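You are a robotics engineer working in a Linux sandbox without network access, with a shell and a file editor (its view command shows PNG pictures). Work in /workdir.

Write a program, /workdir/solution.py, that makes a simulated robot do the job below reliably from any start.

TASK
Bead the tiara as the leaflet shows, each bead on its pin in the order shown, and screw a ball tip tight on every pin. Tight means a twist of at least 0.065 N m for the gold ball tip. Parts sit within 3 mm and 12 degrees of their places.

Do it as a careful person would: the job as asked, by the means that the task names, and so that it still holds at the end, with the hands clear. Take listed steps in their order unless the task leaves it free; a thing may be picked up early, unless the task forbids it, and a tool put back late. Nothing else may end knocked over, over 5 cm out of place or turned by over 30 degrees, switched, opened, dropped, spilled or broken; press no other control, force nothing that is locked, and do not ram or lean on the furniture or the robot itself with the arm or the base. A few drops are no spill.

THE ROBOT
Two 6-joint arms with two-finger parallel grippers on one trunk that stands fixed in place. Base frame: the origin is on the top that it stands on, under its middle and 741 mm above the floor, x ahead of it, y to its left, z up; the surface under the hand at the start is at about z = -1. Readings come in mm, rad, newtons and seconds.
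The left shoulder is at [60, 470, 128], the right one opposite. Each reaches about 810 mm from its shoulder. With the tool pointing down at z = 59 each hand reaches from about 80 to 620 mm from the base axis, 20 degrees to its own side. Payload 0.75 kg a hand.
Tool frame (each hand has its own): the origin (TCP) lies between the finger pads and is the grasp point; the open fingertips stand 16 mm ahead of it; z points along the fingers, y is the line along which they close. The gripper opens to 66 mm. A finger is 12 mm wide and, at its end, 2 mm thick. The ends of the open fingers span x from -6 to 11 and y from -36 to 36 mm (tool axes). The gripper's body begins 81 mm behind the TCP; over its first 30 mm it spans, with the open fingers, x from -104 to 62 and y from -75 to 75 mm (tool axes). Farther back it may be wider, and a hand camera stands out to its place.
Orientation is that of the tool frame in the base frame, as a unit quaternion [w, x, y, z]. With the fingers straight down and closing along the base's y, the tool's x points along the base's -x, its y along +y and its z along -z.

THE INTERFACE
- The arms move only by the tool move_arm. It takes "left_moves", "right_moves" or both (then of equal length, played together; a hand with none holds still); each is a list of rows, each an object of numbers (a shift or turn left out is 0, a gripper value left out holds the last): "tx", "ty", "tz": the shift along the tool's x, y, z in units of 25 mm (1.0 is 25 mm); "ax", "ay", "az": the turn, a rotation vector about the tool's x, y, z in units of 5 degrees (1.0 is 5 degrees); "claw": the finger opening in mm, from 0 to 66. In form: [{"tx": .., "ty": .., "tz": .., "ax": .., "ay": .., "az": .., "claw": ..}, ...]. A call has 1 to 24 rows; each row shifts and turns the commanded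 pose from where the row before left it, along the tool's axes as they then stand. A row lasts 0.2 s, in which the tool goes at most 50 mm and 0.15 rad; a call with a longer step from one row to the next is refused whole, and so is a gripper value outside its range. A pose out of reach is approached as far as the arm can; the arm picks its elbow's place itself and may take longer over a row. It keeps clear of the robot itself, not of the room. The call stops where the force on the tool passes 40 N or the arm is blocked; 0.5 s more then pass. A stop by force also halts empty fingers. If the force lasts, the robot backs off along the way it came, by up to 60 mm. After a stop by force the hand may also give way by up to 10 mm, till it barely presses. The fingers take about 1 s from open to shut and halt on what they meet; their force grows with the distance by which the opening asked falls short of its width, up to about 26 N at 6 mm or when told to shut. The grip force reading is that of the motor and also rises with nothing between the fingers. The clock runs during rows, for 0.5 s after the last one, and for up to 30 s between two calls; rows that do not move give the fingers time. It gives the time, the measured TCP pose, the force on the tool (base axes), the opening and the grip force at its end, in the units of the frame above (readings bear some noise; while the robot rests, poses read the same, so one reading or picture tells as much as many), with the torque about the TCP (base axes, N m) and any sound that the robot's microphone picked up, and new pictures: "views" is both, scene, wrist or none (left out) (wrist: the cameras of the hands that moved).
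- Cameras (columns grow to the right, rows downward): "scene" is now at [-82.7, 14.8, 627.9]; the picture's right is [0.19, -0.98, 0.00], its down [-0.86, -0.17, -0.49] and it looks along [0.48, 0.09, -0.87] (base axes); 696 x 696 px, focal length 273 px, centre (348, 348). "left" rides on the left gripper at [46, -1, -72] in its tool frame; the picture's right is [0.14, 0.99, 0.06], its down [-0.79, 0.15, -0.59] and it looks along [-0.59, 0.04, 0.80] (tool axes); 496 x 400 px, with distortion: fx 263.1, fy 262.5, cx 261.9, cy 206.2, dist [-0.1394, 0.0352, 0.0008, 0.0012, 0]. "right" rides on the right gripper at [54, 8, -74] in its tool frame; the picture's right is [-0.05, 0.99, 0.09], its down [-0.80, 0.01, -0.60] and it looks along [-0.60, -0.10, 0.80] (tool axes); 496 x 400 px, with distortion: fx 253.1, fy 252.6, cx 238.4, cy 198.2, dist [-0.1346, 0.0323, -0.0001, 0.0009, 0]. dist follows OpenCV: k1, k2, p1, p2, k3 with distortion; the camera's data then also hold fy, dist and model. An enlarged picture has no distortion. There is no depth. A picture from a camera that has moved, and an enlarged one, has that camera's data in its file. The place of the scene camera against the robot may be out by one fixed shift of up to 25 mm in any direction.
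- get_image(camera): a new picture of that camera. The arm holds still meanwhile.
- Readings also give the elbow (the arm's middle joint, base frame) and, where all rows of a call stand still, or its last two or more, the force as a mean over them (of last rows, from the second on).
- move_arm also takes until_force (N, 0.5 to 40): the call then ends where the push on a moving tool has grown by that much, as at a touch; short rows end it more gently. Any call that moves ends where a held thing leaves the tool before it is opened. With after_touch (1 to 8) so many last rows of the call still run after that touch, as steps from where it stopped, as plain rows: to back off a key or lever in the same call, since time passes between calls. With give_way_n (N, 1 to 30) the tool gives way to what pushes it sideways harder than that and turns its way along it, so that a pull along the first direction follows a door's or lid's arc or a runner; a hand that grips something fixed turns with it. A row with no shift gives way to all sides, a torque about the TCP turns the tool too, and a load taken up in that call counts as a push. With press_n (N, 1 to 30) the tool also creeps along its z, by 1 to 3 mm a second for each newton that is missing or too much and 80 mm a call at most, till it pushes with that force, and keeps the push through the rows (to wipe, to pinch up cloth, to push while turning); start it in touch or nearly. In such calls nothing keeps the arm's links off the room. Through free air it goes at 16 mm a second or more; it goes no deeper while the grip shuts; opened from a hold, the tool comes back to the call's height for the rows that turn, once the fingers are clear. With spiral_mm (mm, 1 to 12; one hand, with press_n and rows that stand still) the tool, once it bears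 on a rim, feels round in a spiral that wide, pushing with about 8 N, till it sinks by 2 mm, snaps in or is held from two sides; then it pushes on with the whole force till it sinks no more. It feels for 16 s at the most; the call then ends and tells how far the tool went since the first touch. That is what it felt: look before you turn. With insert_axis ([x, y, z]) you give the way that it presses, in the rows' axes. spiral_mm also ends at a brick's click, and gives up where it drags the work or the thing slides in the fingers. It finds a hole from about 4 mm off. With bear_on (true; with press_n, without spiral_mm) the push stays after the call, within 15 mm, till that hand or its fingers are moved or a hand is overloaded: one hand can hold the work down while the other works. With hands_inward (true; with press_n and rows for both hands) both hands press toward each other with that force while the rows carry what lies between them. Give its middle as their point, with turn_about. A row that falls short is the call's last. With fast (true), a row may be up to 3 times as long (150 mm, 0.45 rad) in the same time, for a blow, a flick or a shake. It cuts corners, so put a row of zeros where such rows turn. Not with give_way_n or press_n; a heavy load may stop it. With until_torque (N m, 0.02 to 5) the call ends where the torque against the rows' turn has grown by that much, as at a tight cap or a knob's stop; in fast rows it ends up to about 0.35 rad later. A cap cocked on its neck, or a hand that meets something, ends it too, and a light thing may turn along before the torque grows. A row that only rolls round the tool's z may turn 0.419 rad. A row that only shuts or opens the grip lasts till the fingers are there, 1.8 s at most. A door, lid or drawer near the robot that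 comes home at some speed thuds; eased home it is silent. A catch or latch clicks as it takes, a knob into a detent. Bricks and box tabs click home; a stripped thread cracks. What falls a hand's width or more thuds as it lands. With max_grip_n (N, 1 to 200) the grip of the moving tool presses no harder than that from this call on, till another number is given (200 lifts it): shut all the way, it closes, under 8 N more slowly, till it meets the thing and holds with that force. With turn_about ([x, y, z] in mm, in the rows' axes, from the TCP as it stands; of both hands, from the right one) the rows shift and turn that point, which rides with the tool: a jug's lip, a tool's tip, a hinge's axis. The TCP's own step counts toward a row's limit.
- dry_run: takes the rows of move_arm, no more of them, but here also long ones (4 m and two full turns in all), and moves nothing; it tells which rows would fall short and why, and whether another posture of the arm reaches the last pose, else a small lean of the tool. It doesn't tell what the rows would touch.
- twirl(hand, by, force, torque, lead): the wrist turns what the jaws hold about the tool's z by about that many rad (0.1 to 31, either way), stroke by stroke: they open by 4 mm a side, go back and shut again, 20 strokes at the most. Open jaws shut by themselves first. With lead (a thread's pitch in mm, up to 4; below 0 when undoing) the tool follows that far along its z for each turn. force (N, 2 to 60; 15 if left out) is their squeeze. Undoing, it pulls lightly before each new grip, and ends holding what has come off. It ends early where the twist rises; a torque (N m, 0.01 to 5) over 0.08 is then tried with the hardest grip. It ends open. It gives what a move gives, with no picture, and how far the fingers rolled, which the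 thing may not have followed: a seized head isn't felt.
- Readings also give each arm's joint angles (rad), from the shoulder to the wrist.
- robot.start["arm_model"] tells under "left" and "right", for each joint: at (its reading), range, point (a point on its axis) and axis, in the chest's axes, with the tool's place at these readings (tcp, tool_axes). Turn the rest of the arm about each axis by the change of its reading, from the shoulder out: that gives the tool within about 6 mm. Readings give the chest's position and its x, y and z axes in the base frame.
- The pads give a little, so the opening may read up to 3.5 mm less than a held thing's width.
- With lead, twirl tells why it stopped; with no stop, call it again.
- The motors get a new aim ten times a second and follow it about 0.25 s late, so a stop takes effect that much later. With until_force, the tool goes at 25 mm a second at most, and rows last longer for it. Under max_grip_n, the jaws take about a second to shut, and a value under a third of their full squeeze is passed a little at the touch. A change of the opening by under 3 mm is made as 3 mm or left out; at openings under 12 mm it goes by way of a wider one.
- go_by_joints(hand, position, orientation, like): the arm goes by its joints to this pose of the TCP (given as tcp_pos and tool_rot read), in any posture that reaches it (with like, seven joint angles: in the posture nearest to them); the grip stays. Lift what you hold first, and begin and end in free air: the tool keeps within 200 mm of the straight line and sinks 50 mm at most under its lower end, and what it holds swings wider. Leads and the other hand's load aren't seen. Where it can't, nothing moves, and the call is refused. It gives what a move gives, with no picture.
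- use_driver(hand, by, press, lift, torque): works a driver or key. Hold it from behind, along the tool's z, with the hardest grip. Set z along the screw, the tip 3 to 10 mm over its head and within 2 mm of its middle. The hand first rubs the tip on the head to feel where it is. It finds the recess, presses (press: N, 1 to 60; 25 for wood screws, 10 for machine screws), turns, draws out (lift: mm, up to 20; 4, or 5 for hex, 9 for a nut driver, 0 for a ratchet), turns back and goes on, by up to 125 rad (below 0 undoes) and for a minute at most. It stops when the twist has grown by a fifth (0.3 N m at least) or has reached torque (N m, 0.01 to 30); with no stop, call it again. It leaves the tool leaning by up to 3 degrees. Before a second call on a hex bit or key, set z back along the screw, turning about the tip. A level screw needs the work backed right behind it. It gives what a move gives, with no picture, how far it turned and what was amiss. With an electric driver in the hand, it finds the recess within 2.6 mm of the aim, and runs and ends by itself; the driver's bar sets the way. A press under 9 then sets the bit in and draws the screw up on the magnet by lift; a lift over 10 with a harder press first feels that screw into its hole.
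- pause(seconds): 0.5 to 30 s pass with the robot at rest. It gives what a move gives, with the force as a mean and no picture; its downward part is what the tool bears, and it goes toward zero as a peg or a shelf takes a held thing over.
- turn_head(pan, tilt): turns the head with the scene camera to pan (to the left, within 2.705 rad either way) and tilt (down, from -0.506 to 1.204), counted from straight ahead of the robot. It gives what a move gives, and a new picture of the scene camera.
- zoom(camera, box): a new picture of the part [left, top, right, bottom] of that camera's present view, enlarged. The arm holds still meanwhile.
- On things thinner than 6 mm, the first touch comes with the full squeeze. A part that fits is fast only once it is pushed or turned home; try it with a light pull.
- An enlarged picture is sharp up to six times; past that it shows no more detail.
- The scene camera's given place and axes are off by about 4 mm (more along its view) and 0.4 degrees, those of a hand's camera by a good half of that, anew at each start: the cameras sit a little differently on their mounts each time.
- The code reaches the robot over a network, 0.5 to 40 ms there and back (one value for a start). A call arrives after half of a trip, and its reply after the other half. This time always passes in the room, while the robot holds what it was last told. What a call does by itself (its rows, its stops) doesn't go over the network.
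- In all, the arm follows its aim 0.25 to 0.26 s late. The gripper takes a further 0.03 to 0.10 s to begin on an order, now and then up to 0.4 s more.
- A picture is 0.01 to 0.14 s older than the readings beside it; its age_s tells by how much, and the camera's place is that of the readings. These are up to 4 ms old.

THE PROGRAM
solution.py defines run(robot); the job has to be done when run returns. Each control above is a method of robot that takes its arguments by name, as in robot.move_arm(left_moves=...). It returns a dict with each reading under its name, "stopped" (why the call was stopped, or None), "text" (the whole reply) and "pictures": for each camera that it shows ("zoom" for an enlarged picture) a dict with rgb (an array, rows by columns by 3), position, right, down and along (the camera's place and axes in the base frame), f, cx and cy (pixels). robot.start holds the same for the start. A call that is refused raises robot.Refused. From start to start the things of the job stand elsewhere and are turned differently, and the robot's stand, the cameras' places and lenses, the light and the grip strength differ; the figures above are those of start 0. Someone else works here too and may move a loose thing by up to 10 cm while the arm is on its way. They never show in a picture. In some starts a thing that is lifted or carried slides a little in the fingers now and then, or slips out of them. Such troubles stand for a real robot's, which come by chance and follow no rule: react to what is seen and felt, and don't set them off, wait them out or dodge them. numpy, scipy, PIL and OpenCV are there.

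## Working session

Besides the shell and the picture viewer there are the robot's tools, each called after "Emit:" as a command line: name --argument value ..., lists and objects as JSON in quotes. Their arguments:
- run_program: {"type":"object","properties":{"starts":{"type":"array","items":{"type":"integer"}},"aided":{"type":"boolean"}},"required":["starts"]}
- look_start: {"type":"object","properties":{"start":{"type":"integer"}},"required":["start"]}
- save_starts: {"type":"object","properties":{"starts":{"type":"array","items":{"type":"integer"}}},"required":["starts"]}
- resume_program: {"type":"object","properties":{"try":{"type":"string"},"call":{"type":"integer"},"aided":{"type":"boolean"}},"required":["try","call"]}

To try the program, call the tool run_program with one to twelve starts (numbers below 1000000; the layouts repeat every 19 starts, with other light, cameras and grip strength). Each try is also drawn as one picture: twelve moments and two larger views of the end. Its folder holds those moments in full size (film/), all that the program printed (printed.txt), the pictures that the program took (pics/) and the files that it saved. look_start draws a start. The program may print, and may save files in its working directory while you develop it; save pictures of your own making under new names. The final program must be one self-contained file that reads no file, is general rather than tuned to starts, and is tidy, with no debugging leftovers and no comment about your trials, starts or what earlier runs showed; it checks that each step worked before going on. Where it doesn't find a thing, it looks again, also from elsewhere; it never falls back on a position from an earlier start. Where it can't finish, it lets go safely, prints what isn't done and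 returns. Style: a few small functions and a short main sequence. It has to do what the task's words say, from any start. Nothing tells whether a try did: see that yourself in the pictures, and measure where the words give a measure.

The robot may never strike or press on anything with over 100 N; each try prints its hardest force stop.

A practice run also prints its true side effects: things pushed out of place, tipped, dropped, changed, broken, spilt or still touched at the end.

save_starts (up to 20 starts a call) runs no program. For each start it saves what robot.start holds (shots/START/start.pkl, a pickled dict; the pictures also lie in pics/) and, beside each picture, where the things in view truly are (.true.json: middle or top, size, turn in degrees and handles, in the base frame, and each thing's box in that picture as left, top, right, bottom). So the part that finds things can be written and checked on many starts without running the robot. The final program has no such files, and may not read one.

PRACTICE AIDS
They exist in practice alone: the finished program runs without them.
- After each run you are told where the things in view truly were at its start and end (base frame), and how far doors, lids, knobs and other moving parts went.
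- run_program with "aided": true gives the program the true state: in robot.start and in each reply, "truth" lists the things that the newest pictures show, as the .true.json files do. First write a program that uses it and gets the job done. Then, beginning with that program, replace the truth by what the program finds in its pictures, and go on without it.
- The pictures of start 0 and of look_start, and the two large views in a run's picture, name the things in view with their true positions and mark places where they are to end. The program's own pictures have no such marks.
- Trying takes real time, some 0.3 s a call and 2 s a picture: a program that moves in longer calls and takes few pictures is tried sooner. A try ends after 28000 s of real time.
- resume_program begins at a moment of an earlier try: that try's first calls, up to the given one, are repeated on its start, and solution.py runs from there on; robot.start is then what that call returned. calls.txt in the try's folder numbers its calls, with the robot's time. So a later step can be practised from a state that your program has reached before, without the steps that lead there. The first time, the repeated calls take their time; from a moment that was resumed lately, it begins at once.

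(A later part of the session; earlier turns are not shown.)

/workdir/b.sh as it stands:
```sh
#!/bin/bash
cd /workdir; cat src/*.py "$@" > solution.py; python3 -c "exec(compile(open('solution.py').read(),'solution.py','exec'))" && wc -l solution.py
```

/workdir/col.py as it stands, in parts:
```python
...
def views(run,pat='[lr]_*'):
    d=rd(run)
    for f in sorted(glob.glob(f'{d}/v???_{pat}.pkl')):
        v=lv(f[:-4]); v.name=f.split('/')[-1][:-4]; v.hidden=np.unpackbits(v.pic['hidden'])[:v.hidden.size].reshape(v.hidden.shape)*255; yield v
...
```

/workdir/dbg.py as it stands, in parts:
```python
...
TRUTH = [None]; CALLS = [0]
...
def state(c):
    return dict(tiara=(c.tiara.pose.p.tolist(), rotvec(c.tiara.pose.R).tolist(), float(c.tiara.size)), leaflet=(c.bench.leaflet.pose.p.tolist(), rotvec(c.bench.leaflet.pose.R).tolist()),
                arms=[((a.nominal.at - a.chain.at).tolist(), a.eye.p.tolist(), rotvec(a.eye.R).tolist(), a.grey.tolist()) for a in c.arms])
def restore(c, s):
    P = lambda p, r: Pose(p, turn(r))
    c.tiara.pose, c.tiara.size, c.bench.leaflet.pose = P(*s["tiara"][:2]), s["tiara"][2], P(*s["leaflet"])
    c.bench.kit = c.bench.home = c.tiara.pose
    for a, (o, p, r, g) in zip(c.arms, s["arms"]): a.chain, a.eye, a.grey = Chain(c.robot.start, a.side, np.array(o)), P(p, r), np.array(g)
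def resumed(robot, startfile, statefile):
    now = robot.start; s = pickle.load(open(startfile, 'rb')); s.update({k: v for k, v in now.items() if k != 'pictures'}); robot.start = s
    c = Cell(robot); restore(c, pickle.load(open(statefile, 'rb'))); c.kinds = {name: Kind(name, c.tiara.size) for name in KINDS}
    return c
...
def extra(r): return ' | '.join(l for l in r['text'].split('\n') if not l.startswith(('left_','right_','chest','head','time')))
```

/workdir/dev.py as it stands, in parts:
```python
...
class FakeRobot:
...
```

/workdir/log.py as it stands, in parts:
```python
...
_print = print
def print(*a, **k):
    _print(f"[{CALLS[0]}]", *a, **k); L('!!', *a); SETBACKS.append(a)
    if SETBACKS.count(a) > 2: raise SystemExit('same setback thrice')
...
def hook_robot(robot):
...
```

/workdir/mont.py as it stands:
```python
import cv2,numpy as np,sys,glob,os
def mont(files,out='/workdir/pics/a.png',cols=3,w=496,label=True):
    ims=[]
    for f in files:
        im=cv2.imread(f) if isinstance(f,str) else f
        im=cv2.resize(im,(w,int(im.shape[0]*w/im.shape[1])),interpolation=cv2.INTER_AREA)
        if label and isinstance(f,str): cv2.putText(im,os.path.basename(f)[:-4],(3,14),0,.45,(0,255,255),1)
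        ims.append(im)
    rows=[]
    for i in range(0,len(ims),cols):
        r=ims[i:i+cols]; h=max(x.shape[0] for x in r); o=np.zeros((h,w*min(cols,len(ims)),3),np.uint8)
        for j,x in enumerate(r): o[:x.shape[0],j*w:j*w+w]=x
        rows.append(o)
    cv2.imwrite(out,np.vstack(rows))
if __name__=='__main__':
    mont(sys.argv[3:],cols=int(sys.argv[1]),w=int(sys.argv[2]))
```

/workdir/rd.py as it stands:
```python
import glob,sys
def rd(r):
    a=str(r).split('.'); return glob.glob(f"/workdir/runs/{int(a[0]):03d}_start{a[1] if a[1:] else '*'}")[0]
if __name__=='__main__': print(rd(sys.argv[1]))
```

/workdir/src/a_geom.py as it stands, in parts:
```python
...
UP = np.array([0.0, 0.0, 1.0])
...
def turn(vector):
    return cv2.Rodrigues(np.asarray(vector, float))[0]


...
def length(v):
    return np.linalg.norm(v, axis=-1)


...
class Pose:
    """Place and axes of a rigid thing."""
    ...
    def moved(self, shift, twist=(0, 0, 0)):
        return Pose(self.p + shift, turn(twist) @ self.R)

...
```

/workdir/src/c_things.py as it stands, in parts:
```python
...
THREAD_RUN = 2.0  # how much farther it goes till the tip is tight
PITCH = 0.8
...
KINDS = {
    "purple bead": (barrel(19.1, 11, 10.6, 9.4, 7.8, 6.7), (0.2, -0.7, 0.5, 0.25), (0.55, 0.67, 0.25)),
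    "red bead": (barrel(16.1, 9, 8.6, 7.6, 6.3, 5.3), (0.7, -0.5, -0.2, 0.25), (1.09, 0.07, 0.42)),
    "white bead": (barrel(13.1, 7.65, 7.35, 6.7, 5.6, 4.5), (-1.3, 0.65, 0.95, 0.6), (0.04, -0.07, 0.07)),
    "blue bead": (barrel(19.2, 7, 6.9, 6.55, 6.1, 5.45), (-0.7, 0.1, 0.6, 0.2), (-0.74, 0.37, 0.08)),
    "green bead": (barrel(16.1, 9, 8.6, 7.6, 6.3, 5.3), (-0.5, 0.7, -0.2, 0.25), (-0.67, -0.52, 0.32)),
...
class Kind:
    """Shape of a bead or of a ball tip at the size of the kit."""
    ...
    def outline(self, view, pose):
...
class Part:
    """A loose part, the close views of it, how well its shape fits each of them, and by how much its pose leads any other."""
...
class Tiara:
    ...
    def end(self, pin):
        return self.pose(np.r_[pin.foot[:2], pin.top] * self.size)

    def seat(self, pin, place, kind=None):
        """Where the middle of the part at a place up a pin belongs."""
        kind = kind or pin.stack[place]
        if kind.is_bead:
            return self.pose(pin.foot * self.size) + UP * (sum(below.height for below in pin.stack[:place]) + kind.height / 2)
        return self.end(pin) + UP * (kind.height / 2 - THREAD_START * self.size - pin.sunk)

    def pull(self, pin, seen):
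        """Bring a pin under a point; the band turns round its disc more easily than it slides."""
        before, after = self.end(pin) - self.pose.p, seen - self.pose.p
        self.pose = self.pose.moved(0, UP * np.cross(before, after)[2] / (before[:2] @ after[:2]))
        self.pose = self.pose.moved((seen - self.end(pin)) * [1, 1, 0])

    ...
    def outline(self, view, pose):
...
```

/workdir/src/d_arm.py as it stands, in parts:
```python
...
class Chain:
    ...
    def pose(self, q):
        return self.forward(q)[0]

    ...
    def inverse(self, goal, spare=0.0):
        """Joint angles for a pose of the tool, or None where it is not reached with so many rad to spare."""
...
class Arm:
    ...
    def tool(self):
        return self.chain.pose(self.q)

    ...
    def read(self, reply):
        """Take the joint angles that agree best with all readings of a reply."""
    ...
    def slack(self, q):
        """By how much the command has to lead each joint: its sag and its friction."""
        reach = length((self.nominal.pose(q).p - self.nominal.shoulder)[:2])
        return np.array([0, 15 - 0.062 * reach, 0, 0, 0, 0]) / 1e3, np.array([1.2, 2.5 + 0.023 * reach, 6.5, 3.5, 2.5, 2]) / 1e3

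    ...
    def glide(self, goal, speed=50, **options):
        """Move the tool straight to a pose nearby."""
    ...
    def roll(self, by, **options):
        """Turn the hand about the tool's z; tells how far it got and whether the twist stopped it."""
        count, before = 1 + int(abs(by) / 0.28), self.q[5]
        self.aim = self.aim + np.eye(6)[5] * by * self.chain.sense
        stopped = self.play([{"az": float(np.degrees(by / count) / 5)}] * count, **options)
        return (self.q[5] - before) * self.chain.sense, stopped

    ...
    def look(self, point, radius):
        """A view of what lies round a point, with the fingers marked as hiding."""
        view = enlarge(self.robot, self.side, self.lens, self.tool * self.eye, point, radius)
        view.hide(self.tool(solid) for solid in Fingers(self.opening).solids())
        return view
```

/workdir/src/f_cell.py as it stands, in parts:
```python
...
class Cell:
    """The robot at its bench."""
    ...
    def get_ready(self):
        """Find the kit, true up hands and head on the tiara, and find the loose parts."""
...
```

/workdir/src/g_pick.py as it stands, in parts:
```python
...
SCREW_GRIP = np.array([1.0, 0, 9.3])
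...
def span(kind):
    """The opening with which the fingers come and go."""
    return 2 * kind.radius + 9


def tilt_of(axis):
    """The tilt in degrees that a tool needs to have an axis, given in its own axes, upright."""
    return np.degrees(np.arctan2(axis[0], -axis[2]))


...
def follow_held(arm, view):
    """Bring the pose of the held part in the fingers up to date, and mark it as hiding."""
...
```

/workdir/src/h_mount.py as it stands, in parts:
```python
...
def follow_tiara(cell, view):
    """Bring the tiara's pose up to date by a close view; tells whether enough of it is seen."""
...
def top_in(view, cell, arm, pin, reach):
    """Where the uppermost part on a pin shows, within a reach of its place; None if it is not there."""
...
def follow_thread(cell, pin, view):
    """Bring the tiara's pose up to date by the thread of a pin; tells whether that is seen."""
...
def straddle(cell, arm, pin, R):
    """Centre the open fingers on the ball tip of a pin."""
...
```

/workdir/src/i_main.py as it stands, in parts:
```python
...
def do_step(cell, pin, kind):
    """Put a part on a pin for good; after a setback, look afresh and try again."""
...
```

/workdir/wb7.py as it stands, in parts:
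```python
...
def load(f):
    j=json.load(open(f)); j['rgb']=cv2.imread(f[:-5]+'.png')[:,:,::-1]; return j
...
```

```bash
cd /workdir && cat pv.py; python3 pv.py 53.1913 94 97 98; grep -E "STEP|tiara" runs/053_start1913/log.txt | cut -c1-110 | head -24
```

```text
from rd import rd
import sys,glob,cv2,numpy as np
from mont import mont
run=rd(sys.argv[1])
ims=[]
for n in sys.argv[2:]:
    f=glob.glob(f'{run}/v{int(n):03d}_*.png')[0]; im=cv2.imread(f)
    im=(255*(im/255.)**0.7).astype(np.uint8); im=cv2.resize(im,(372,300)) if im.shape[0]!=im.shape[1] else cv2.resize(im,(300,300))
    im=cv2.copyMakeBorder(im,0,0,0,372-im.shape[1],cv2.BORDER_CONSTANT)
    cv2.putText(im,f.split('/')[-1][:-4],(3,14),0,0.5,(0,255,255),1); ims.append(im)
while len(ims)%4: ims.append(ims[0]*0)
cv2.imwrite('/workdir/pics/a.png',np.vstack([np.hstack(ims[i:i+4]) for i in range(0,len(ims),4)]))
[65 v26 217s] STEP purple bead centre
[77 v30 251s]   tiara 0.65 moved [ 0.6 -1.   0. ] -0.4 true[ 4.5  1.2 -4.1] tilt 0 yaw -87.0
[88 v31 281s] STEP blue bead left outer
[118 v39 357s]   tiara 0.56 moved [0.1 0.4 0. ] 0.3 true[ 5.4  0.9 -4.1] tilt 0 yaw -87.0
[129 v40 378s] STEP red bead left inner
[141 v44 409s]   tiara 0.47 moved [-0.4  0.  -0. ] 0.0 true[ 4.9 -0.1 -4.1] tilt 0 yaw -87.0
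[152 v45 437s] STEP red bead right inner
[165 v49 477s]   tiara 0.67 moved [ 0.1  0.1 -0. ] 0.7 true[ 5.7 -0.1 -4.1] tilt 0 yaw -86.0
[176 v50 505s] STEP blue bead right outer
[223 v62 641s]   tiara 0.58 moved [ 0.1  0.8 -0. ] -0.1 true[ 4.7  0.1 -4. ] tilt 0 yaw -87.0
[234 v63 668s] STEP white bead right inner
[247 v67 713s]   tiara 0.51 moved [-0.3  0.1  0.1] -0.2 true[ 5.  -0.1 -4.2] tilt 0 yaw -86.0
[255 v68 729s]   tiara 0.48 moved [-0.1  0.4 -0. ] 0.0 true[ 5.  -0.5 -4.2] tilt 0 yaw -86.0
[257 v69 733s]   tiara 0.59 moved [-0.2 -0.5 -0.2] 0.2 true[ 5.2  0.1 -4. ] tilt 0 yaw -86.0
[265 v70 749s]   tiara 0.58 moved [ 0.1 -0.1 -0. ] 0.2 true[ 5.1  0.2 -4. ] tilt 0 yaw -86.0
[276 v71 776s] STEP white bead centre
[290 v75 814s]   tiara 0.45 moved [-0.4 -0.8  0.1] 0.0 true[ 5.5  0.1 -4.1] tilt 0 yaw -87.0
[301 v76 840s] STEP white bead left inner
[313 v80 873s]   tiara 0.61 moved [ 0.5  0.3 -0.1] -0.0 true[ 5.  -0.2 -4. ] tilt 0 yaw -86.0
[324 v81 895s] STEP red bead centre
[338 v85 946s]   tiara 0.49 moved [ 0.6 -0.5  0. ] -0.1 true[ 5.4  0.3 -4.1] tilt 0 yaw -86.0
[349 v86 973s] STEP blue bead centre
[380 v94 1064s]   tiara 0.56 moved [-5.7 -0.5  0. ] 0.0 true[10.1  1.8 -4.1] tilt 0 yaw -87.0
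[382 v95 1067s]   tiara 0.56 moved [ 0.4  0.6 -0. ] 0.0 true[ 9.7  1.1 -4.1] tilt 0 yaw -87.0
```

View /workdir/pics/a.png

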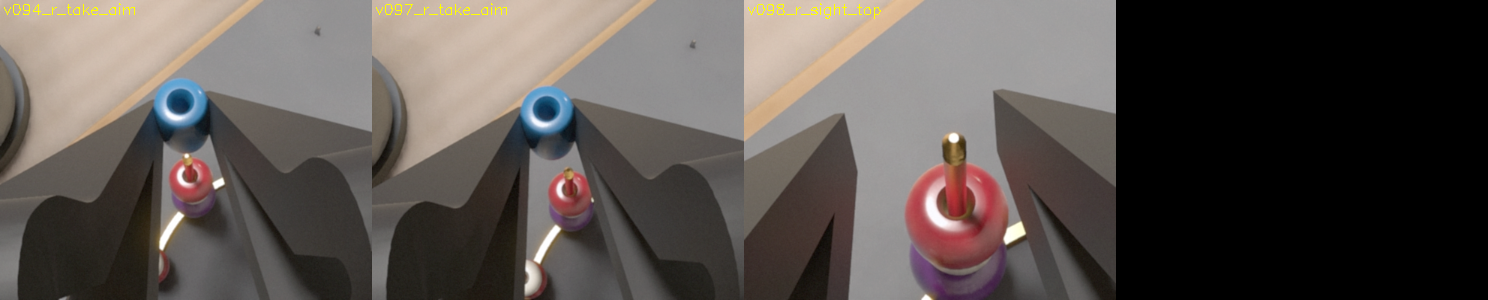

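```bash
cd /workdir && python3 ty.py 053_start1912; python3 ty.py 046 | head -12; for f in runs/0{46,49,50,53}*/log.txt; do echo -n "$(echo $f | sed 's/.*start//; s/.log.txt//'):$(grep 'take True' $f | tail -1 | sed 's/.*), //; s/)//; s/, /\//') "; done; echo
cat > t1.py <<'E'
from col import *
exec(open('dbg.py').read().split('def state')[1].join(['def state','']).split('def resumed')[0])
import types
out=[]
for d in [d for d in sorted(glob.glob('runs/0*')) if int(d[5:8]) in (39,41,46,49,50,53)][int(sys.argv[1])::2]:
    c=Cell(FakeRobot(d+'/start.pkl')); restore(c,pickle.load(open(d+'/state.pkl','rb'))); c.kinds={k:Kind(k,c.tiara.size) for k in KINDS}; T=c.tiara
    for v in views(d[5:8]+'.'+d[14:],'[lr]_take_aim'):
        p=v.pic
        if not p['held'][0].endswith('bead'): continue
        T.pose=Pose(*p['tiara'][:2])
        for pin,st in zip(T.pins,p['tiara'][3]): pin.stack=[c.kinds[n] for n in st]
        pin=min(T.pins,key=lambda q:length(T.end(q)-p['point'])); e0=T.end(pin); held=Part(c.kinds[p['held'][0]],[0,0,0]); held.pose=Pose(*p['held'][1:])
        arm=types.SimpleNamespace(held=held,tool=Pose(*p['tool']),opening=p['opening'],grey=p['grey'])
        try: follow_held(arm,v)
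        except Setback: continue
        n=len(T.outline(v,T.pose)[0]); ok=follow_tiara(c,v); a=T.end(pin); pa=T.pose
        ta=T.end(pin) if follow_thread(c,pin,v) else None; T.pose=pa
        b=top_in(v,c,arm,pin,11) if pin.stack else None; tb=None
        if b is not None: T.pull(pin,b); tb=T.end(pin) if follow_thread(c,pin,v) else None
        out.append(dict(tag=d[5:8]+'.'+d[14:]+' '+v.name[1:4],pin=pin.name,k=len(pin.stack),phi=tilt_of(held.pose.axis),n=n,ok=ok,e0=e0,a=a,ta=ta,b=b,tb=tb))
pickle.dump(out,open(f'aim{sys.argv[1]}.pkl','wb'))
E
(python3 t1.py 0 & python3 t1.py 1; wait); cat > t2.py <<'E'
import pickle,numpy as np
np.set_printoptions(precision=1,suppress=True,linewidth=170)
R=pickle.load(open('aim0.pkl','rb'))+pickle.load(open('aim1.pkl','rb'))
D=lambda r,x,y: np.nan if r[x] is None or r[y] is None else np.linalg.norm((r[x]-r[y])[:2])
for nm,S in (('bare',[r for r in R if not r['k']]),('stack',[r for r in R if r['k']])):
    print(nm,len(S),'tiara not seen',sum(not r['ok'] for r in S))
    for x,y in (('e0','a'),('a','ta'),('a','b'),('b','tb'),('a','tb')):
        v=np.array([D(r,x,y) for r in S]); v=v[v==v]
        if len(v): print('  ',x,y,len(v),np.percentile(v,[50,75,90,97,100]))
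for r in R:
    if D(r,'a','b')>2.6 or D(r,'a','ta')>1.5 or D(r,'a','tb')>1.5 or D(r,'e0','a')>3.5: print(r['tag'],r['pin'][:7],r['k'],f"phi {r['phi']:.0f} n {r['n']}",*[f"{x}-{y} {D(r,x,y):.1f}" for x,y in (('e0','a'),('a','ta'),('a','b'),('a','tb'),('b','tb'),('e0','tb'))])
E
python3 t2.py
```

```text
art1912 1553/1556 | 1167/1168 | ?/1185 | 1177/1179 | 1550/1567
tart112 1037/1043 | 1031/1043 | 1045/1055 | 1040/1041 | 1049/1056
tart132 1295/1299 | 1292/1301 | 1270/1292 | 1294/1299 | 1286/1291
start78 916/918 | 917/919 | 915/915 | 895/915 | 914/921
start79 1291/1296 | 1271/1284 | 1284/1295 | 1290/1296 | 1302/1310
start80 955/952 | 959/964 | 953/967 | 957/961 | 972/985
start81 1046/1052 | 1040/1041 | 1039/1049 | 1034/1036 | 1031/1036
start82 1252/1259 | 1247/1252 | 1266/1270 | 1261/1263 | 1264/1270
start83 905/923 | 906/915 | 915/923 | 912/919 | 919/916
start85 1284/1284 | 1282/1284 | 1285/1286 | 1282/1277 | 1290/1292
start87 1272/1274 | 1270/1264 | 1271/1276 | 1272/1277 | 1274/1278
start89 907/917 | 912/919 | 911/912 | 916/923 | 905/922
start92 890/898 | 892/898 | 895/896 | 890/891 | 899/901
112:14.0/32.7 132:12.2/33.5 78:12.6/24.8 79:13.4/33.5 80:12.9/30.7 81:13.1/26.9 82:13.7/33.1 83:11.9/32.9 85:13.4/21.4 87:12.5/20.9 89:12.5/32.9 92:12.5/22.6 1923:13.2/32.9 1926:12.1/22.5 1904:13.5/22.3 1907:12.0/28.3 1912:12.2/21.4 1913:12.0/22.2 
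bare 221 tiara not seen 0
   e0 a 221 [0.9 1.2 1.9 2.5 4.4]
   a ta 67 [0.4 0.6 0.8 1.1 1.9]
stack 236 tiara not seen 3
   e0 a 236 [0.8 1.2 1.6 2.4 5.7]
   a ta 97 [0.6 1.  1.5 2.1 3. ]
   a b 225 [0.7 1.2 1.8 3.5 8.2]
   b tb 103 [0.5 0.7 0.9 1.2 1.6]
   a tb 103 [0.6 1.2 1.7 4.8 5.2]
039.57 109 centre 2 phi -7 n 127 e0-a 1.3 a-ta 2.1 a-b 1.6 a-tb 2.1 b-tb 0.5 e0-tb 1.5
039.57 134 centre 3 phi -0 n 41 e0-a 0.4 a-ta nan a-b 8.2 a-tb nan b-tb nan e0-tb nan
039.59 076 centre 2 phi -0 n 98 e0-a 1.2 a-ta 1.8 a-b 0.9 a-tb 1.7 b-tb 0.8 e0-tb 0.5
039.59 081 centre 3 phi 60 n 32 e0-a 0.6 a-ta 1.6 a-b 1.9 a-tb 1.7 b-tb 0.5 e0-tb 1.3
041.57 102 centre 2 phi -0 n 49 e0-a 1.2 a-ta 1.5 a-b 1.3 a-tb 1.5 b-tb 0.3 e0-tb 1.5
041.67 080 centre 3 phi 56 n 69 e0-a 4.5 a-ta 1.0 a-b 1.3 a-tb 1.0 b-tb 0.9 e0-tb 4.0
046.112 064 centre 1 phi -0 n 71 e0-a 1.4 a-ta 1.4 a-b 0.1 a-tb 1.7 b-tb 1.6 e0-tb 1.8
046.112 069 left in 1 phi -1 n 138 e0-a 0.6 a-ta 2.1 a-b 2.3 a-tb 2.1 b-tb 0.5 e0-tb 2.4
046.112 074 centre 2 phi 0 n 51 e0-a 1.7 a-ta nan a-b 3.1 a-tb nan b-tb nan e0-tb nan
046.112 075 centre 2 phi -1 n 48 e0-a 0.3 a-ta nan a-b 2.6 a-tb nan b-tb nan e0-tb nan
046.112 076 centre 2 phi -0 n 51 e0-a 0.4 a-ta nan a-b 2.0 a-tb 1.5 b-tb 1.2 e0-tb 1.2
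046.78 081 centre 3 phi -0 n 43 e0-a 0.8 a-ta 1.5 a-b 2.0 a-tb 1.6 b-tb 0.7 e0-tb 2.4
046.85 066 left in 1 phi 0 n 84 e0-a 1.2 a-ta 3.0 a-b 1.0 a-tb 0.3 b-tb 1.2 e0-tb 1.2
039.60 081 centre 2 phi 0 n 53 e0-a 3.8 a-ta nan a-b 1.5 a-tb nan b-tb nan e0-tb nan
039.62 077 centre 3 phi 59 n 75 e0-a 1.8 a-ta 1.7 a-b 1.2 a-tb 1.8 b-tb 0.9 e0-tb 3.5
039.64 036 left ou 0 phi 0 n 141 e0-a 0.6 a-ta 1.9 a-b nan a-tb nan b-tb nan e0-tb nan
039.64 125 centre 2 phi -26 n 119 e0-a 0.3 a-ta 2.1 a-b 2.8 a-tb 2.1 b-tb 0.7 e0-tb 2.4
039.64 130 centre 3 phi 55 n 20 e0-a 1.2 a-ta 1.6 a-b 2.0 a-tb 1.7 b-tb 0.5 e0-tb 1.9
039.93 092 centre 3 phi 43 n 7 e0-a 0.0 a-ta nan a-b 2.8 a-tb nan b-tb nan e0-tb nan
041.66 032 left ou 0 phi 49 n 162 e0-a 4.4 a-ta nan a-b nan a-tb nan b-tb nan e0-tb nan
046.79 077 centre 2 phi -1 n 60 e0-a 3.0 a-ta 1.6 a-b 1.0 a-tb 1.7 b-tb 0.8 e0-tb 1.7
046.81 075 centre 3 phi 59 n 72 e0-a 1.9 a-ta 2.0 a-b 2.3 a-tb 2.0 b-tb 0.3 e0-tb 1.9
046.87 089 centre 2 phi -0 n 51 e0-a 0.6 a-ta 1.5 a-b 1.9 a-tb 1.6 b-tb 0.4 e0-tb 1.0
049.1926 084 centre 3 phi 51 n 17 e0-a 3.3 a-ta nan a-b 4.4 a-tb nan b-tb nan e0-tb nan
049.1926 085 centre 3 phi 52 n 15 e0-a 0.4 a-ta nan a-b 4.4 a-tb 5.0 b-tb 0.7 e0-tb 5.5
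049.1926 086 centre 3 phi 52 n 20 e0-a 4.8 a-ta 0.2 a-b 0.6 a-tb 0.2 b-tb 0.4 e0-tb 4.6
053.1913 094 centre 3 phi 50 n 22 e0-a 5.7 a-ta nan a-b 4.9 a-tb nan b-tb nan e0-tb nan
053.1913 095 centre 3 phi 50 n 23 e0-a 0.8 a-ta nan a-b 5.0 a-tb 5.0 b-tb 0.1 e0-tb 5.5
053.1913 096 centre 3 phi 50 n 22 e0-a 0.3 a-ta nan a-b 5.0 a-tb 5.2 b-tb 0.3 e0-tb 5.0
053.1913 097 centre 3 phi 50 n 21 e0-a 0.2 a-ta nan a-b 5.0 a-tb 5.2 b-tb 0.3 e0-tb 5.2
```

```bash
cd /workdir && grep -E "^\[51[0-9]" runs/053_start1912/log.txt | cut -c1-150; ls runs/053_start1912/v11[0-9]*.png | head -3; python3 pv.py 39.57 134 && cp pics/a.png pics/b.png && python3 pv.py 46.112 74 75 76 && python3 -c "
import cv2,numpy as np
a,b=cv2.imread('/workdir/pics/a.png'),cv2.imread('/workdir/pics/b.png'); a[:,372*3:]=b[:,:372]; cv2.imwrite('/workdir/pics/a.png',a)"; grep -E " v7[456] " runs/046_start112/log.txt | grep -E "tiara|slide" | cut -c1-120;  grep -E " v134 " runs/039_start57/log.txt | grep -E "tiara|slide" | cut -c1-120
cat > e5.py <<'X'


def run(robot):
    d = '/workdir/runs/053_start1912'; f = d + '/step328.pkl'; s = pickle.load(open(f, 'rb')); CALLS[0] = 518
    robot = hook_robot(robot); cell = resumed(robot, d + '/start.pkl', f); T = cell.tiara
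    for pin, st in zip(T.pins, s['stacks']): pin.stack = [cell.kinds[n] for n in st]
    pin, kind = T.pins[1], cell.kinds['ball tip']; pin.stack.append(kind); pin.sunk = THREAD_RUN
    arm = min(cell.arms, key=lambda a: length(a.tool.p - T.end(pin))); arm.aim = arm.q + arm.slack(arm.q)[0]
    T.pose = T.pose.moved((arm.tool(SCREW_GRIP) - T.end(pin)) * [1, 1, 0]); R = turn(np.cross(arm.tool.axis, -UP)) @ arm.tool.R
    def yaw():
        arm.look(T.end(pin), 70); t = {t['name'].split()[-1]: t for t in sorted(TRUTH[0], key=lambda t: -length(t['centre'] - T.end(pin)))}
        return t['tip']['yaw'], t.get('band', {}).get('yaw'), t['tip']['centre'][:2]
    for grip in ([1, 0, 9.3], [1, 0, 9.3], [3.3, 0, 9.3], [1, 0, 6], [1, 0, 3], [1, 0, 11.5]):
        SCREW_GRIP[:] = grip; straddle(cell, arm, pin, R); straddle(cell, arm, pin, R); arm.grip(0); y0 = yaw(); w = arm.opening; out = [arm.reply[arm.side + '_torque'][2]]; total = 0
        for _ in range(8):
            total += arm.roll(0.1)[0]; out.append(arm.reply[arm.side + '_torque'][2])
        _print(grip, w, arm.reply[arm.side + '_grip_force'], out, y0, yaw()); arm.grip(span(kind)); arm.roll(-total)
    out = []
    for _ in range(8):
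        arm.roll(0.1); out.append(arm.reply[arm.side + '_torque'][2])
    _print('free', out)
X
./b.sh dbg.py log.py e5.py
```

```text
[511 v116 1436s]   stroke 59/60  drift [-1.4 -1.  -0.1] w 12.2 F [-0.8, 0.9, 1.1] T 0.04
[514 v117 1443s]   top (array([ 0.4, -0.4,  0. ]), 'in tool', array([0.6, 0.2, 9.6])) 0.81 true[ 4.4  3.6 -0.8] tilt 0 yaw 10.0
[516 v117 1458s]   stroke 59/60  drift [-2.3 -1.6  0. ] w 12.2 F [-2.0, 0.8, -0.9] T 0.06
[518 v117 1461s] !! ball tip for the left inner pin: the ball tip of the left inner pin does not get tight
runs/053_start1912/v110_l_sight_top.png
runs/053_start1912/v111_l_sight_top.png
runs/053_start1912/v112_l_sight_top.png
[278 v74 775s]   tiara 0.56 moved [-1.  -1.3  0. ] -0.0 true[-5.   2.3 -0.2] tilt 0 yaw -96.0
[283 v74 785s]   slide False [-0.6 -0.9  0.9] [-0.6  0.4  5.1] F [1.9, -4.6, 4.2]
[286 v75 792s]   tiara 0.54 moved [-0.1 -0.2 -0. ] 0.0 true[-5.   2.5 -0.2] tilt 0 yaw -96.0
[291 v75 806s]   slide False [-0.1 -0.  -1. ] [ 0.1 -0.4  4.2] F [2.8, -5.9, 4.0]
[294 v76 813s]   tiara 0.59 moved [ 0.4 -0.2 -0. ] -0.1 true[-5.4  1.7 -0.2] tilt 0 yaw -95.0
[306 v76 848s]   slide True [-1.   0.7 -2.8] [-0.2 -0.4  1.5] F [-0.5, -0.6, 1.6]
[462 v134 1108s]   tiara 0.38 moved [ 0.3 -0.1  0. ] 0.0 true[-9.6 21.7 10. ] tilt 8 yaw -46.0
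[469 v134 1140s]   slide True [-0.2 -0.   1. ] [-0.2 -0.4  0.2] F [0.6, -1.1, 1.2]
1667 solution.py
```

View /workdir/pics/a.png

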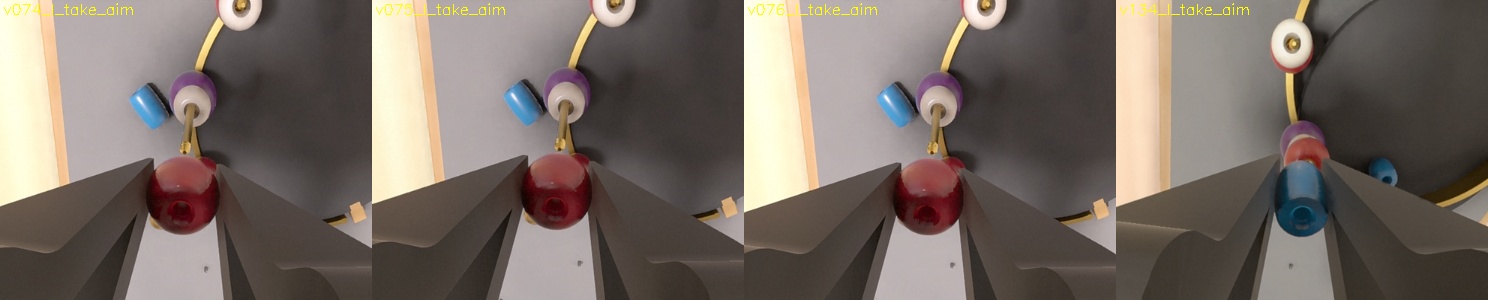

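Emit:
resume_program --try "053_start1912" --call 518 --aided true

```text
start 1912: the program ran to its end; ended at 863 s after 109 calls; force stops 0; side effects: none; picture: runs/054_start1912/film.png
truly, at the start (base frame, mm): large purple bead middle [219.0, -119.0, 12.0], turned 79.0 degrees; white bead middle [348.0, -97.0, 9.0], turned 161.0 degrees; red bead middle [363.0, -11.0, 10.0], turned -112.0 degrees; long blue bead middle [195.0, -141.0, 9.0], turned -115.0 degrees; red bead middle [270.0, 293.0, 10.0], turned -169.0 degrees; white bead middle [201.0, 106.0, 9.0], turned 138.0 degrees; red bead middle [386.0, 205.0, 10.0], turned -98.0 degrees; white bead middle [177.0, 4.0, 9.0], turned 108.0 degrees; long blue bead middle [34.0, -120.0, -1.0], turned -156.0 degrees; long blue bead middle [363.0, 277.0, 9.0], turned 7.0 degrees; gold ball tip middle [363.0, 143.0, 10.0], turned 52.0 degrees; gold ball tip middle [129.0, -74.0, -1.0], turned -114.0 degrees; gold ball tip middle [122.0, 209.0, 0.0], turned 99.0 degrees; gold ball tip middle [138.0, 40.0, 0.0], turned -20.0 degrees; gold ball tip middle [395.0, 168.0, 0.0], turned -38.0 degrees; tiara band middle [285.0, 45.0, 46.0], turned -89.0 degrees
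truly, at the end (base frame, mm): large purple bead middle [236.0, 48.0, 30.0], turned 110.0 degrees; white bead middle [246.0, 11.0, 42.0], turned -136.0 degrees; red bead middle [246.0, 11.0, 28.0], turned -152.0 degrees; long blue bead middle [275.0, -13.0, 30.0], turned -24.0 degrees; red bead middle [250.0, 83.0, 28.0], turned 169.0 degrees; white bead middle [237.0, 48.0, 45.0], turned 78.0 degrees; red bead middle [236.0, 49.0, 58.0], turned -116.0 degrees; white bead middle [249.0, 83.0, 42.0], turned 52.0 degrees; long blue bead middle [236.0, 49.0, 74.0], turned -144.0 degrees; long blue bead middle [279.0, 105.0, 30.0], turned 74.0 degrees; gold ball tip middle [363.0, 143.0, 10.0], turned 52.0 degrees; gold ball tip middle [129.0, -74.0, -1.0], turned -114.0 degrees; gold ball tip middle [249.0, 83.0, 55.0], turned -18.0 degrees; gold ball tip middle [138.0, 40.0, 0.0], turned -20.0 degrees; gold ball tip middle [395.0, 168.0, 0.0], turned -38.0 degrees; tiara band middle [285.0, 46.0, 46.0], turned -92.0 degrees
[1, 0, 9.3] 12.2 21.1 [-0.01, 0.06, 0.02, 0.02, 0.01, 0.06, 0.09, 0.08, 0.11] (10.0, -92.0, [249.0, 82.0]) (8.0, -92.0, [249.0, 83.0])
[1, 0, 9.3] 12.2 21.1 [-0.03, 0.16, 0.07, 0.04, 0.02, 0.03, 0.14, 0.1, 0.11] (8.0, -92.0, [249.0, 83.0]) (7.0, -92.0, [249.0, 83.0])
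[3.3, 0, 9.3] 12.2 20.8 [0.02, 0.1, 0.07, 0.04, 0.02, 0.06, 0.11, 0.07, 0.1] (7.0, -92.0, [249.0, 83.0]) (6.0, -92.0, [249.0, 83.0])
[1, 0, 6] 11.9 20.8 [-0.01, 0.03, 0.04, 0.1, 0.05, 0.06, 0.0, 0.02, 0.05] (7.0, -92.0, [249.0, 83.0]) (-12.0, -92.0, [249.0, 83.0])
[1, 0, 3] 12.9 20.9 [0.01, 0.03, 0.04, 0.1, 0.08, 0.1, 0.05, 0.09, 0.05] (-12.0, -92.0, [249.0, 82.0]) (-17.0, -92.0, [249.0, 82.0])
[1, 0, 11.5] 11.9 20.9 [-0.03, 0.04, 0.1, 0.12, 0.12, 0.07, 0.03, 0.04, -0.02] (-16.0, -91.0, [248.0, 82.0]) (-18.0, -92.0, [249.0, 83.0])
free [0.04, 0.02, -0.04, 0.04, -0.06, 0.02, 0.01, 0.03]
```

```bash
cd /workdir && python3 - <<'E'
s=open('e5.py').read(); s=s[:s.index('    for grip in')]+'''    def trial(th, shut=True):
        straddle(cell, arm, pin, R)
        if shut: arm.grip(0)
        a, stop = arm.roll(0.95, until_torque=th); arm.grip(span(kind)); arm.roll(-a)
        return f"{th}:{np.degrees(a):.0f}{'S' * stop}"
    _print('free', *[trial(th, False) for th in (0.02, 0.02, 0.03, 0.04, 0.05, 0.06, 0.07)], yaw())
    for grip in ([1, 0, 9.3], [1, 0, 7.5], [1, 0, 6], [1, 0, 4.5]):
        SCREW_GRIP[:] = grip; straddle(cell, arm, pin, R)
        _print(grip, *[trial(th) for th in (0.06, 0.07, 0.085, 0.1, 0.12, 0.14, 0.17)], yaw())
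'''
open('e5.py','w').write(s)
E
./b.sh dbg.py log.py e5.py
```

```text
1667 solution.py
```

Emit:
resume_program --try "053_start1912" --call 518 --aided true

```text
start 1912: the program ran to its end; ended at 993 s after 208 calls; force stops 0; side effects: none; picture: runs/055_start1912/film.png
truly, at the start (base frame, mm): large purple bead middle [219.0, -119.0, 12.0], turned 79.0 degrees; white bead middle [348.0, -97.0, 9.0], turned 161.0 degrees; red bead middle [363.0, -11.0, 10.0], turned -112.0 degrees; long blue bead middle [195.0, -141.0, 9.0], turned -115.0 degrees; red bead middle [270.0, 293.0, 10.0], turned -169.0 degrees; white bead middle [201.0, 106.0, 9.0], turned 138.0 degrees; red bead middle [386.0, 205.0, 10.0], turned -98.0 degrees; white bead middle [177.0, 4.0, 9.0], turned 108.0 degrees; long blue bead middle [34.0, -120.0, -1.0], turned -156.0 degrees; long blue bead middle [363.0, 277.0, 9.0], turned 7.0 degrees; gold ball tip middle [363.0, 143.0, 10.0], turned 52.0 degrees; gold ball tip middle [129.0, -74.0, -1.0], turned -114.0 degrees; gold ball tip middle [122.0, 209.0, 0.0], turned 99.0 degrees; gold ball tip middle [138.0, 40.0, 0.0], turned -20.0 degrees; gold ball tip middle [395.0, 168.0, 0.0], turned -38.0 degrees; tiara band middle [285.0, 45.0, 46.0], turned -89.0 degrees
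truly, at the end (base frame, mm): large purple bead middle [237.0, 48.0, 30.0], turned 110.0 degrees; white bead middle [247.0, 11.0, 42.0], turned -135.0 degrees; red bead middle [247.0, 11.0, 28.0], turned -152.0 degrees; long blue bead middle [275.0, -13.0, 30.0], turned -23.0 degrees; red bead middle [250.0, 83.0, 28.0], turned 166.0 degrees; white bead middle [237.0, 48.0, 45.0], turned 78.0 degrees; red bead middle [237.0, 48.0, 58.0], turned -116.0 degrees; white bead middle [249.0, 83.0, 42.0], turned 79.0 degrees; long blue bead middle [237.0, 48.0, 74.0], turned -145.0 degrees; long blue bead middle [280.0, 105.0, 30.0], turned 73.0 degrees; gold ball tip middle [364.0, 143.0, 10.0], turned 52.0 degrees; gold ball tip middle [129.0, -74.0, -1.0], turned -114.0 degrees; gold ball tip middle [249.0, 83.0, 55.0], turned 126.0 degrees; gold ball tip middle [138.0, 40.0, 0.0], turned -20.0 degrees; tiara band middle [285.0, 46.0, 46.0], turned -92.0 degrees; tiara bead board middle [278.0, 45.0, 4.0], turned -89.0 degrees
free 0.02:54 0.02:54 0.03:54 0.04:54 0.05:54 0.06:54 0.07:54 (10.0, -92.0, [249.0, 82.0])
[1, 0, 9.3] 0.06:32S 0.07:54 0.085:53 0.1:54 0.12:53 0.14:53 0.17:53 (6.0, -92.0, [249.0, 83.0])
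[1, 0, 7.5] 0.06:33S 0.07:34S 0.085:54 0.1:53 0.12:54 0.14:53 0.17:53 (-16.0, -92.0, [250.0, 83.0])
[1, 0, 6] 0.06:31S 0.07:54 0.085:32S 0.1:33S 0.12:54 0.14:54 0.17:53 (-109.0, -91.0, [250.0, 82.0])
[1, 0, 4.5] 0.06:34S 0.07:31S 0.085:36S 0.1:42S 0.12:54 0.14:53 0.17:53 (126.0, -92.0, [249.0, 83.0])
```

```bash
cd /workdir && grep -c reply runs/055_start1912/log.txt; python3 - <<'E'
s=open('e5.py').read(); s=s[:s.index("    _print('free'")]+'''    SCREW_GRIP[:] = [1, 0, 5.5]; straddle(cell, arm, pin, R); out = []
    for th in (0.085, 0.085, 0.085, 0.085, 0.1, 0.1, 0.1, 0.11, 0.11, 0.12, 0.12, 0.5, 0.5, 0.5, 0.5, 0.5, 0.5, 0.12, 0.11, 0.1, 0.085, 0.085):
        out.append(trial(th) + f'>{yaw()[0]:.0f}')
    _print(*out)
    r = robot0.twirl(hand=arm.side, by=1.0, force=60, torque=0.09, lead=0.8); _print(extra(r)); arm.read(r); _print(yaw())
'''
s=s.replace("robot = hook_robot(robot)","robot0 = robot; robot = hook_robot(robot)")
open('e5.py','w').write(s)
E
./b.sh dbg.py log.py e5.py
```

```text
0
1668 solution.py
```

Emit:
resume_program --try "053_start1912" --call 518 --aided true

```text
start 1912: the program ran to its end; ended at 918 s after 145 calls; force stops 0; side effects: none; picture: runs/056_start1912/film.png
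truly, at the start (base frame, mm): large purple bead middle [219.0, -119.0, 12.0], turned 79.0 degrees; white bead middle [348.0, -97.0, 9.0], turned 161.0 degrees; red bead middle [363.0, -11.0, 10.0], turned -112.0 degrees; long blue bead middle [195.0, -141.0, 9.0], turned -115.0 degrees; red bead middle [270.0, 293.0, 10.0], turned -169.0 degrees; white bead middle [201.0, 106.0, 9.0], turned 138.0 degrees; red bead middle [386.0, 205.0, 10.0], turned -98.0 degrees; white bead middle [177.0, 4.0, 9.0], turned 108.0 degrees; long blue bead middle [34.0, -120.0, -1.0], turned -156.0 degrees; long blue bead middle [363.0, 277.0, 9.0], turned 7.0 degrees; gold ball tip middle [363.0, 143.0, 10.0], turned 52.0 degrees; gold ball tip middle [129.0, -74.0, -1.0], turned -114.0 degrees; gold ball tip middle [122.0, 209.0, 0.0], turned 99.0 degrees; gold ball tip middle [138.0, 40.0, 0.0], turned -20.0 degrees; gold ball tip middle [395.0, 168.0, 0.0], turned -38.0 degrees; tiara band middle [285.0, 45.0, 46.0], turned -89.0 degrees
truly, at the end (base frame, mm): large purple bead middle [236.0, 48.0, 30.0], turned 110.0 degrees; white bead middle [246.0, 11.0, 42.0], turned -135.0 degrees; red bead middle [246.0, 11.0, 28.0], turned -152.0 degrees; long blue bead middle [275.0, -13.0, 30.0], turned -23.0 degrees; red bead middle [250.0, 83.0, 28.0], turned 166.0 degrees; white bead middle [236.0, 48.0, 45.0], turned 78.0 degrees; red bead middle [236.0, 48.0, 58.0], turned -116.0 degrees; white bead middle [249.0, 83.0, 42.0], turned 77.0 degrees; long blue bead middle [236.0, 48.0, 74.0], turned -144.0 degrees; long blue bead middle [279.0, 106.0, 30.0], turned 70.0 degrees; gold ball tip middle [129.0, -74.0, -1.0], turned -114.0 degrees; gold ball tip middle [249.0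, 83.0, 55.0], turned 106.0 degrees; gold ball tip middle [138.0, 40.0, 0.0], turned -20.0 degrees; tiara band middle [285.0, 46.0, 46.0], turned -92.0 degrees; tiara bead board middle [278.0, 45.0, 4.0], turned -89.0 degrees; green bead middle [204.0, 264.0, 10.0], turned -89.0 degrees
0.085:54>-41 0.085:53>-94 0.085:54>-149 0.085:47S>170 0.1:10S>161 0.1:54>161 0.1:48S>128 0.11:5S>123 0.11:8S>119 0.12:54>109 0.12:54>105 0.5:54>106 0.5:54>106 0.5:54>105 0.5:54>105 0.5:54>105 0.5:54>105 0.12:54>105 0.11:54>105 0.1:21S>105 0.085:21S>105 0.085:22S>105
fingers rolled: 0.297 | strokes: 2 | stopped: the twist at the wrist rose to the torque asked for
(106.0, -92.0, [249.0, 83.0])
```

```bash
cd /workdir && cat > e5.py <<'X'


def run(robot):
    pickle.dump(robot.start, open('start.pkl', 'wb')); cell = Cell(hook_robot(robot)); cell.get_ready(); T = cell.tiara
    pin, kind = T.pins[0], cell.kinds['ball tip']; do_step(cell, pin, cell.kinds['blue bead'])
    globals()['finish'] = lambda *a: None; do_step(cell, pin, kind)
    arm = min(cell.arms, key=lambda a: length(a.tool.p - T.end(pin))); R = turn(np.cross(arm.tool.axis, -UP)) @ arm.tool.R @ turn([0, 0, 1.6]); S = dict(y=None, total=74, w=0)
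    def yaw():
        arm.look(T.end(pin), 70); t = {t['name'].split()[-1]: t for t in sorted(TRUTH[0], key=lambda t: -length(t['centre'] - T.end(pin)))}
        y = t['tip']['yaw'] - t['band']['yaw']; d = 0 if S['y'] is None else (S['y'] - y + 180) % 360 - 180; S['y'] = y; S['total'] += d; S['z'] = t['tip']['centre'][2] - t['band']['centre'][2]
        pin.sunk = min(PITCH * (S['total'] - 74) / 360, 9); return d
    def trial(th, by=1.0):
        straddle(cell, arm, pin, R); arm.grip(0); S['w'] = arm.opening; S['F'] = arm.reply[arm.side + '_grip_force']; S['d'] = arm.tool.inverse()(T.seat(pin, 1))[2]
        a, stop = arm.roll(by, until_torque=th); arm.grip(span(kind)); arm.roll(-a)
        return yaw(), np.degrees(a), stop
    SCREW_GRIP[2] = 6; straddle(cell, arm, pin, R); yaw(); th, out, stalls = 0.02, [], 0
    for _ in range(45):
        d, a, stop = trial(th, 2.0 if S['total'] < 500 else 1.0); out.append(f"{S['total']:.0f}" + f"(S{th:.3f})" * stop + f"[slip {a - d:.0f}]" * int(a - d > 12)); th += 0.015 * stop; stalls += a - d > 30
        if stalls > 1: break
    _print('ramp', S, *out)
    for depth in (9.3, 8, 7, 6, 5, 4, 2.5):
        SCREW_GRIP[2] = 6
        for _ in range(5 if depth > 9 else 2): trial(3, -1.4)
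        SCREW_GRIP[2] = depth; start = S['total']; straddle(cell, arm, pin, R); arm.glide(Pose(T.seat(pin, 1) - R @ SCREW_GRIP, R))
        for _ in range(14):
            if trial(3)[0] < 15: break
        _print(depth, f"({S['d']:.1f}) from {start:.0f} stall {S['total']:.0f} w {S['w']} z {S['z']}", end=' | ')
X
./b.sh dbg.py log.py e5.py
```

```text
1673 solution.py
```

Emit:
run_program --starts '[1912,1923]' --aided true

```text
start 1912: the program ran to its end; ended at 705 s after 643 calls; force stops 0; side effects: none; picture: runs/057_start1912/film.png
truly, at the start (base frame, mm): large purple bead middle [219.0, -119.0, 12.0], turned 79.0 degrees; white bead middle [348.0, -97.0, 9.0], turned 161.0 degrees; red bead middle [363.0, -11.0, 10.0], turned -112.0 degrees; long blue bead middle [195.0, -141.0, 9.0], turned -115.0 degrees; red bead middle [270.0, 293.0, 10.0], turned -169.0 degrees; white bead middle [201.0, 106.0, 9.0], turned 138.0 degrees; red bead middle [386.0, 205.0, 10.0], turned -98.0 degrees; white bead middle [177.0, 4.0, 9.0], turned 108.0 degrees; long blue bead middle [34.0, -120.0, -1.0], turned -156.0 degrees; long blue bead middle [363.0, 277.0, 9.0], turned 7.0 degrees; gold ball tip middle [363.0, 143.0, 10.0], turned 52.0 degrees; gold ball tip middle [129.0, -74.0, -1.0], turned -114.0 degrees; gold ball tip middle [122.0, 209.0, 0.0], turned 99.0 degrees; gold ball tip middle [138.0, 40.0, 0.0], turned -20.0 degrees; gold ball tip middle [395.0, 168.0, 0.0], turned -38.0 degrees; tiara band middle [285.0, 45.0, 46.0], turned -89.0 degrees
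truly, at the end (base frame, mm): large purple bead middle [220.0, -121.0, 12.0], turned 79.0 degrees; white bead middle [350.0, -99.0, 9.0], turned 161.0 degrees; red bead middle [365.0, -13.0, 10.0], turned -112.0 degrees; long blue bead middle [194.0, -144.0, 9.0], turned -145.0 degrees; red bead middle [272.0, 291.0, 10.0], turned -169.0 degrees; white bead middle [203.0, 105.0, 9.0], turned 138.0 degrees; red bead middle [388.0, 204.0, 10.0], turned -98.0 degrees; white bead middle [179.0, 3.0, 9.0], turned 108.0 degrees; long blue bead middle [34.0, -120.0, -1.0], turned -156.0 degrees; long blue bead middle [280.0, 104.0, 29.0], turned -159.0 degrees; gold ball tip middle [365.0, 142.0, 10.0], turned 52.0 degrees; gold ball tip middle [129.0, -74.0, -1.0], turned -114.0 degrees; gold ball tip middle [280.0, 104.0, 46.0], turned -164.0 degrees; gold ball tip middle [138.0, 40.0, 0.0], turned -20.0 degrees; gold ball tip middle [396.0, 168.0, 0.0], turned -37.0 degrees; tiara band middle [286.0, 44.0, 46.0], turned -92.0 degrees
ramp {'y': 237.0, 'total': 1211.0, 'w': 11.6, 'z': 0.0, 'F': 21.4, 'd': np.float64(6.668066836232121)} 188 296 411 520 576 633 688 743 800 864 914 960 1016 1074 1103(S0.020) 1160 1172(S0.035)[slip 15] 1196(S0.050) 1199(S0.065)[slip 28] 1211(S0.080)[slip 31] 1211[slip 57]
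9.3 (10.1) from 824 stall 1187 w 12.2 z 0.0 | 8 (7.7) from 1029 stall 1192 w 11.9 z 0.0 | 7 (7.1) from 1064 stall 1192 w 12.2 z 0.0 | 6 (6.2) from 1058 stall 1202 w 11.9 z 0.0 | 5 (4.2) from 1142 stall 1213 w 11.9 z 0.0 | 4 (3.9) from 1059 stall 1161 w 11.9 z 0.0 | 2.5 (1.7) from 1005 stall 1160 w 11.9 z 0.0 |

start 1923: the program ran to its end; ended at 750 s after 687 calls; force stops 0; side effects: none; picture: runs/057_start1923/film.png
truly, at the start (base frame, mm): large purple bead middle [434.0, 167.0, 14.0], turned 123.0 degrees; white bead middle [183.0, -7.0, 0.0], turned -31.0 degrees; red bead middle [313.0, 135.0, 13.0], turned 75.0 degrees; long blue bead middle [330.0, -131.0, 12.0], turned -7.0 degrees; red bead middle [457.0, 289.0, 13.0], turned -55.0 degrees; white bead middle [269.0, 208.0, 11.0], turned 142.0 degrees; red bead middle [372.0, 282.0, 13.0], turned -157.0 degrees; white bead middle [447.0, 68.0, 11.0], turned -60.0 degrees; long blue bead middle [292.0, -246.0, 12.0], turned -171.0 degrees; long blue bead middle [197.0, 36.0, 0.0], turned 106.0 degrees; gold ball tip middle [207.0, -190.0, 12.0], turned -37.0 degrees; gold ball tip middle [231.0, 41.0, 12.0], turned 116.0 degrees; gold ball tip middle [210.0, 237.0, 1.0], turned -29.0 degrees; gold ball tip middle [328.0, 179.0, 12.0], turned -158.0 degrees; gold ball tip middle [245.0, 0.0, 12.0], turned -106.0 degrees; tiara band middle [343.0, 25.0, 51.0], turned -97.0 degrees
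truly, at the end (base frame, mm): large purple bead middle [441.0, 159.0, 14.0], turned 122.0 degrees; white bead middle [183.0, -7.0, 0.0], turned -31.0 degrees; red bead middle [321.0, 128.0, 13.0], turned 74.0 degrees; long blue bead middle [338.0, -138.0, 12.0], turned -10.0 degrees; red bead middle [467.0, 280.0, 13.0], turned -56.0 degrees; white bead middle [277.0, 202.0, 11.0], turned 141.0 degrees; red bead middle [381.0, 275.0, 13.0], turned -158.0 degrees; white bead middle [455.0, 59.0, 11.0], turned -61.0 degrees; long blue bead middle [292.0, -253.0, 12.0], turned -172.0 degrees; long blue bead middle [352.0, 84.0, 34.0], turned 163.0 degrees; gold ball tip middle [211.0, -195.0, 12.0], turned -38.0 degrees; gold ball tip middle [238.0, 35.0, 12.0], turned 116.0 degrees; gold ball tip middle [352.0, 84.0, 51.0], turned -154.0 degrees; gold ball tip middle [336.0, 172.0, 12.0], turned -159.0 degrees; gold ball tip middle [252.0, -6.0, 12.0], turned -107.0 degrees; tiara band middle [349.0, 18.0, 51.0], turned -101.0 degrees
ramp {'y': 203.0, 'total': 1028.0, 'w': 12.8, 'z': 0.0, 'F': 33.1, 'd': np.float64(6.2316336239598655)} 190 299 413 523 579 640 692 747 805 864 916 920(S0.020) 943(S0.035) 960(S0.050) 966(S0.065)[slip 13] 968(S0.080)[slip 20] 974(S0.095)[slip 24] 982(S0.110) 981(S0.125)[slip 13] 985(S0.140)[slip 12] 1000[slip 41] 1011(S0.155) 1014(S0.170)[slip 22] 1017(S0.185)[slip 27] 1022(S0.200)[slip 30] 1028(S0.215)[slip 33]
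9.3 (8.8) from 648 stall 974 w 13.2 z 0.0 | 8 (8.1) from 836 stall 972 w 13.2 z 0.0 | 7 (7.1) from 824 stall 1007 w 12.8 z 0.0 | 6 (6.1) from 884 stall 1013 w 13.2 z 0.0 | 5 (4.6) from 887 stall 940 w 13.2 z 0.0 | 4 (3.8) from 779 stall 974 w 12.8 z 0.0 | 2.5 (2.4) from 827 stall 924 w 12.8 z 0.0 |
```

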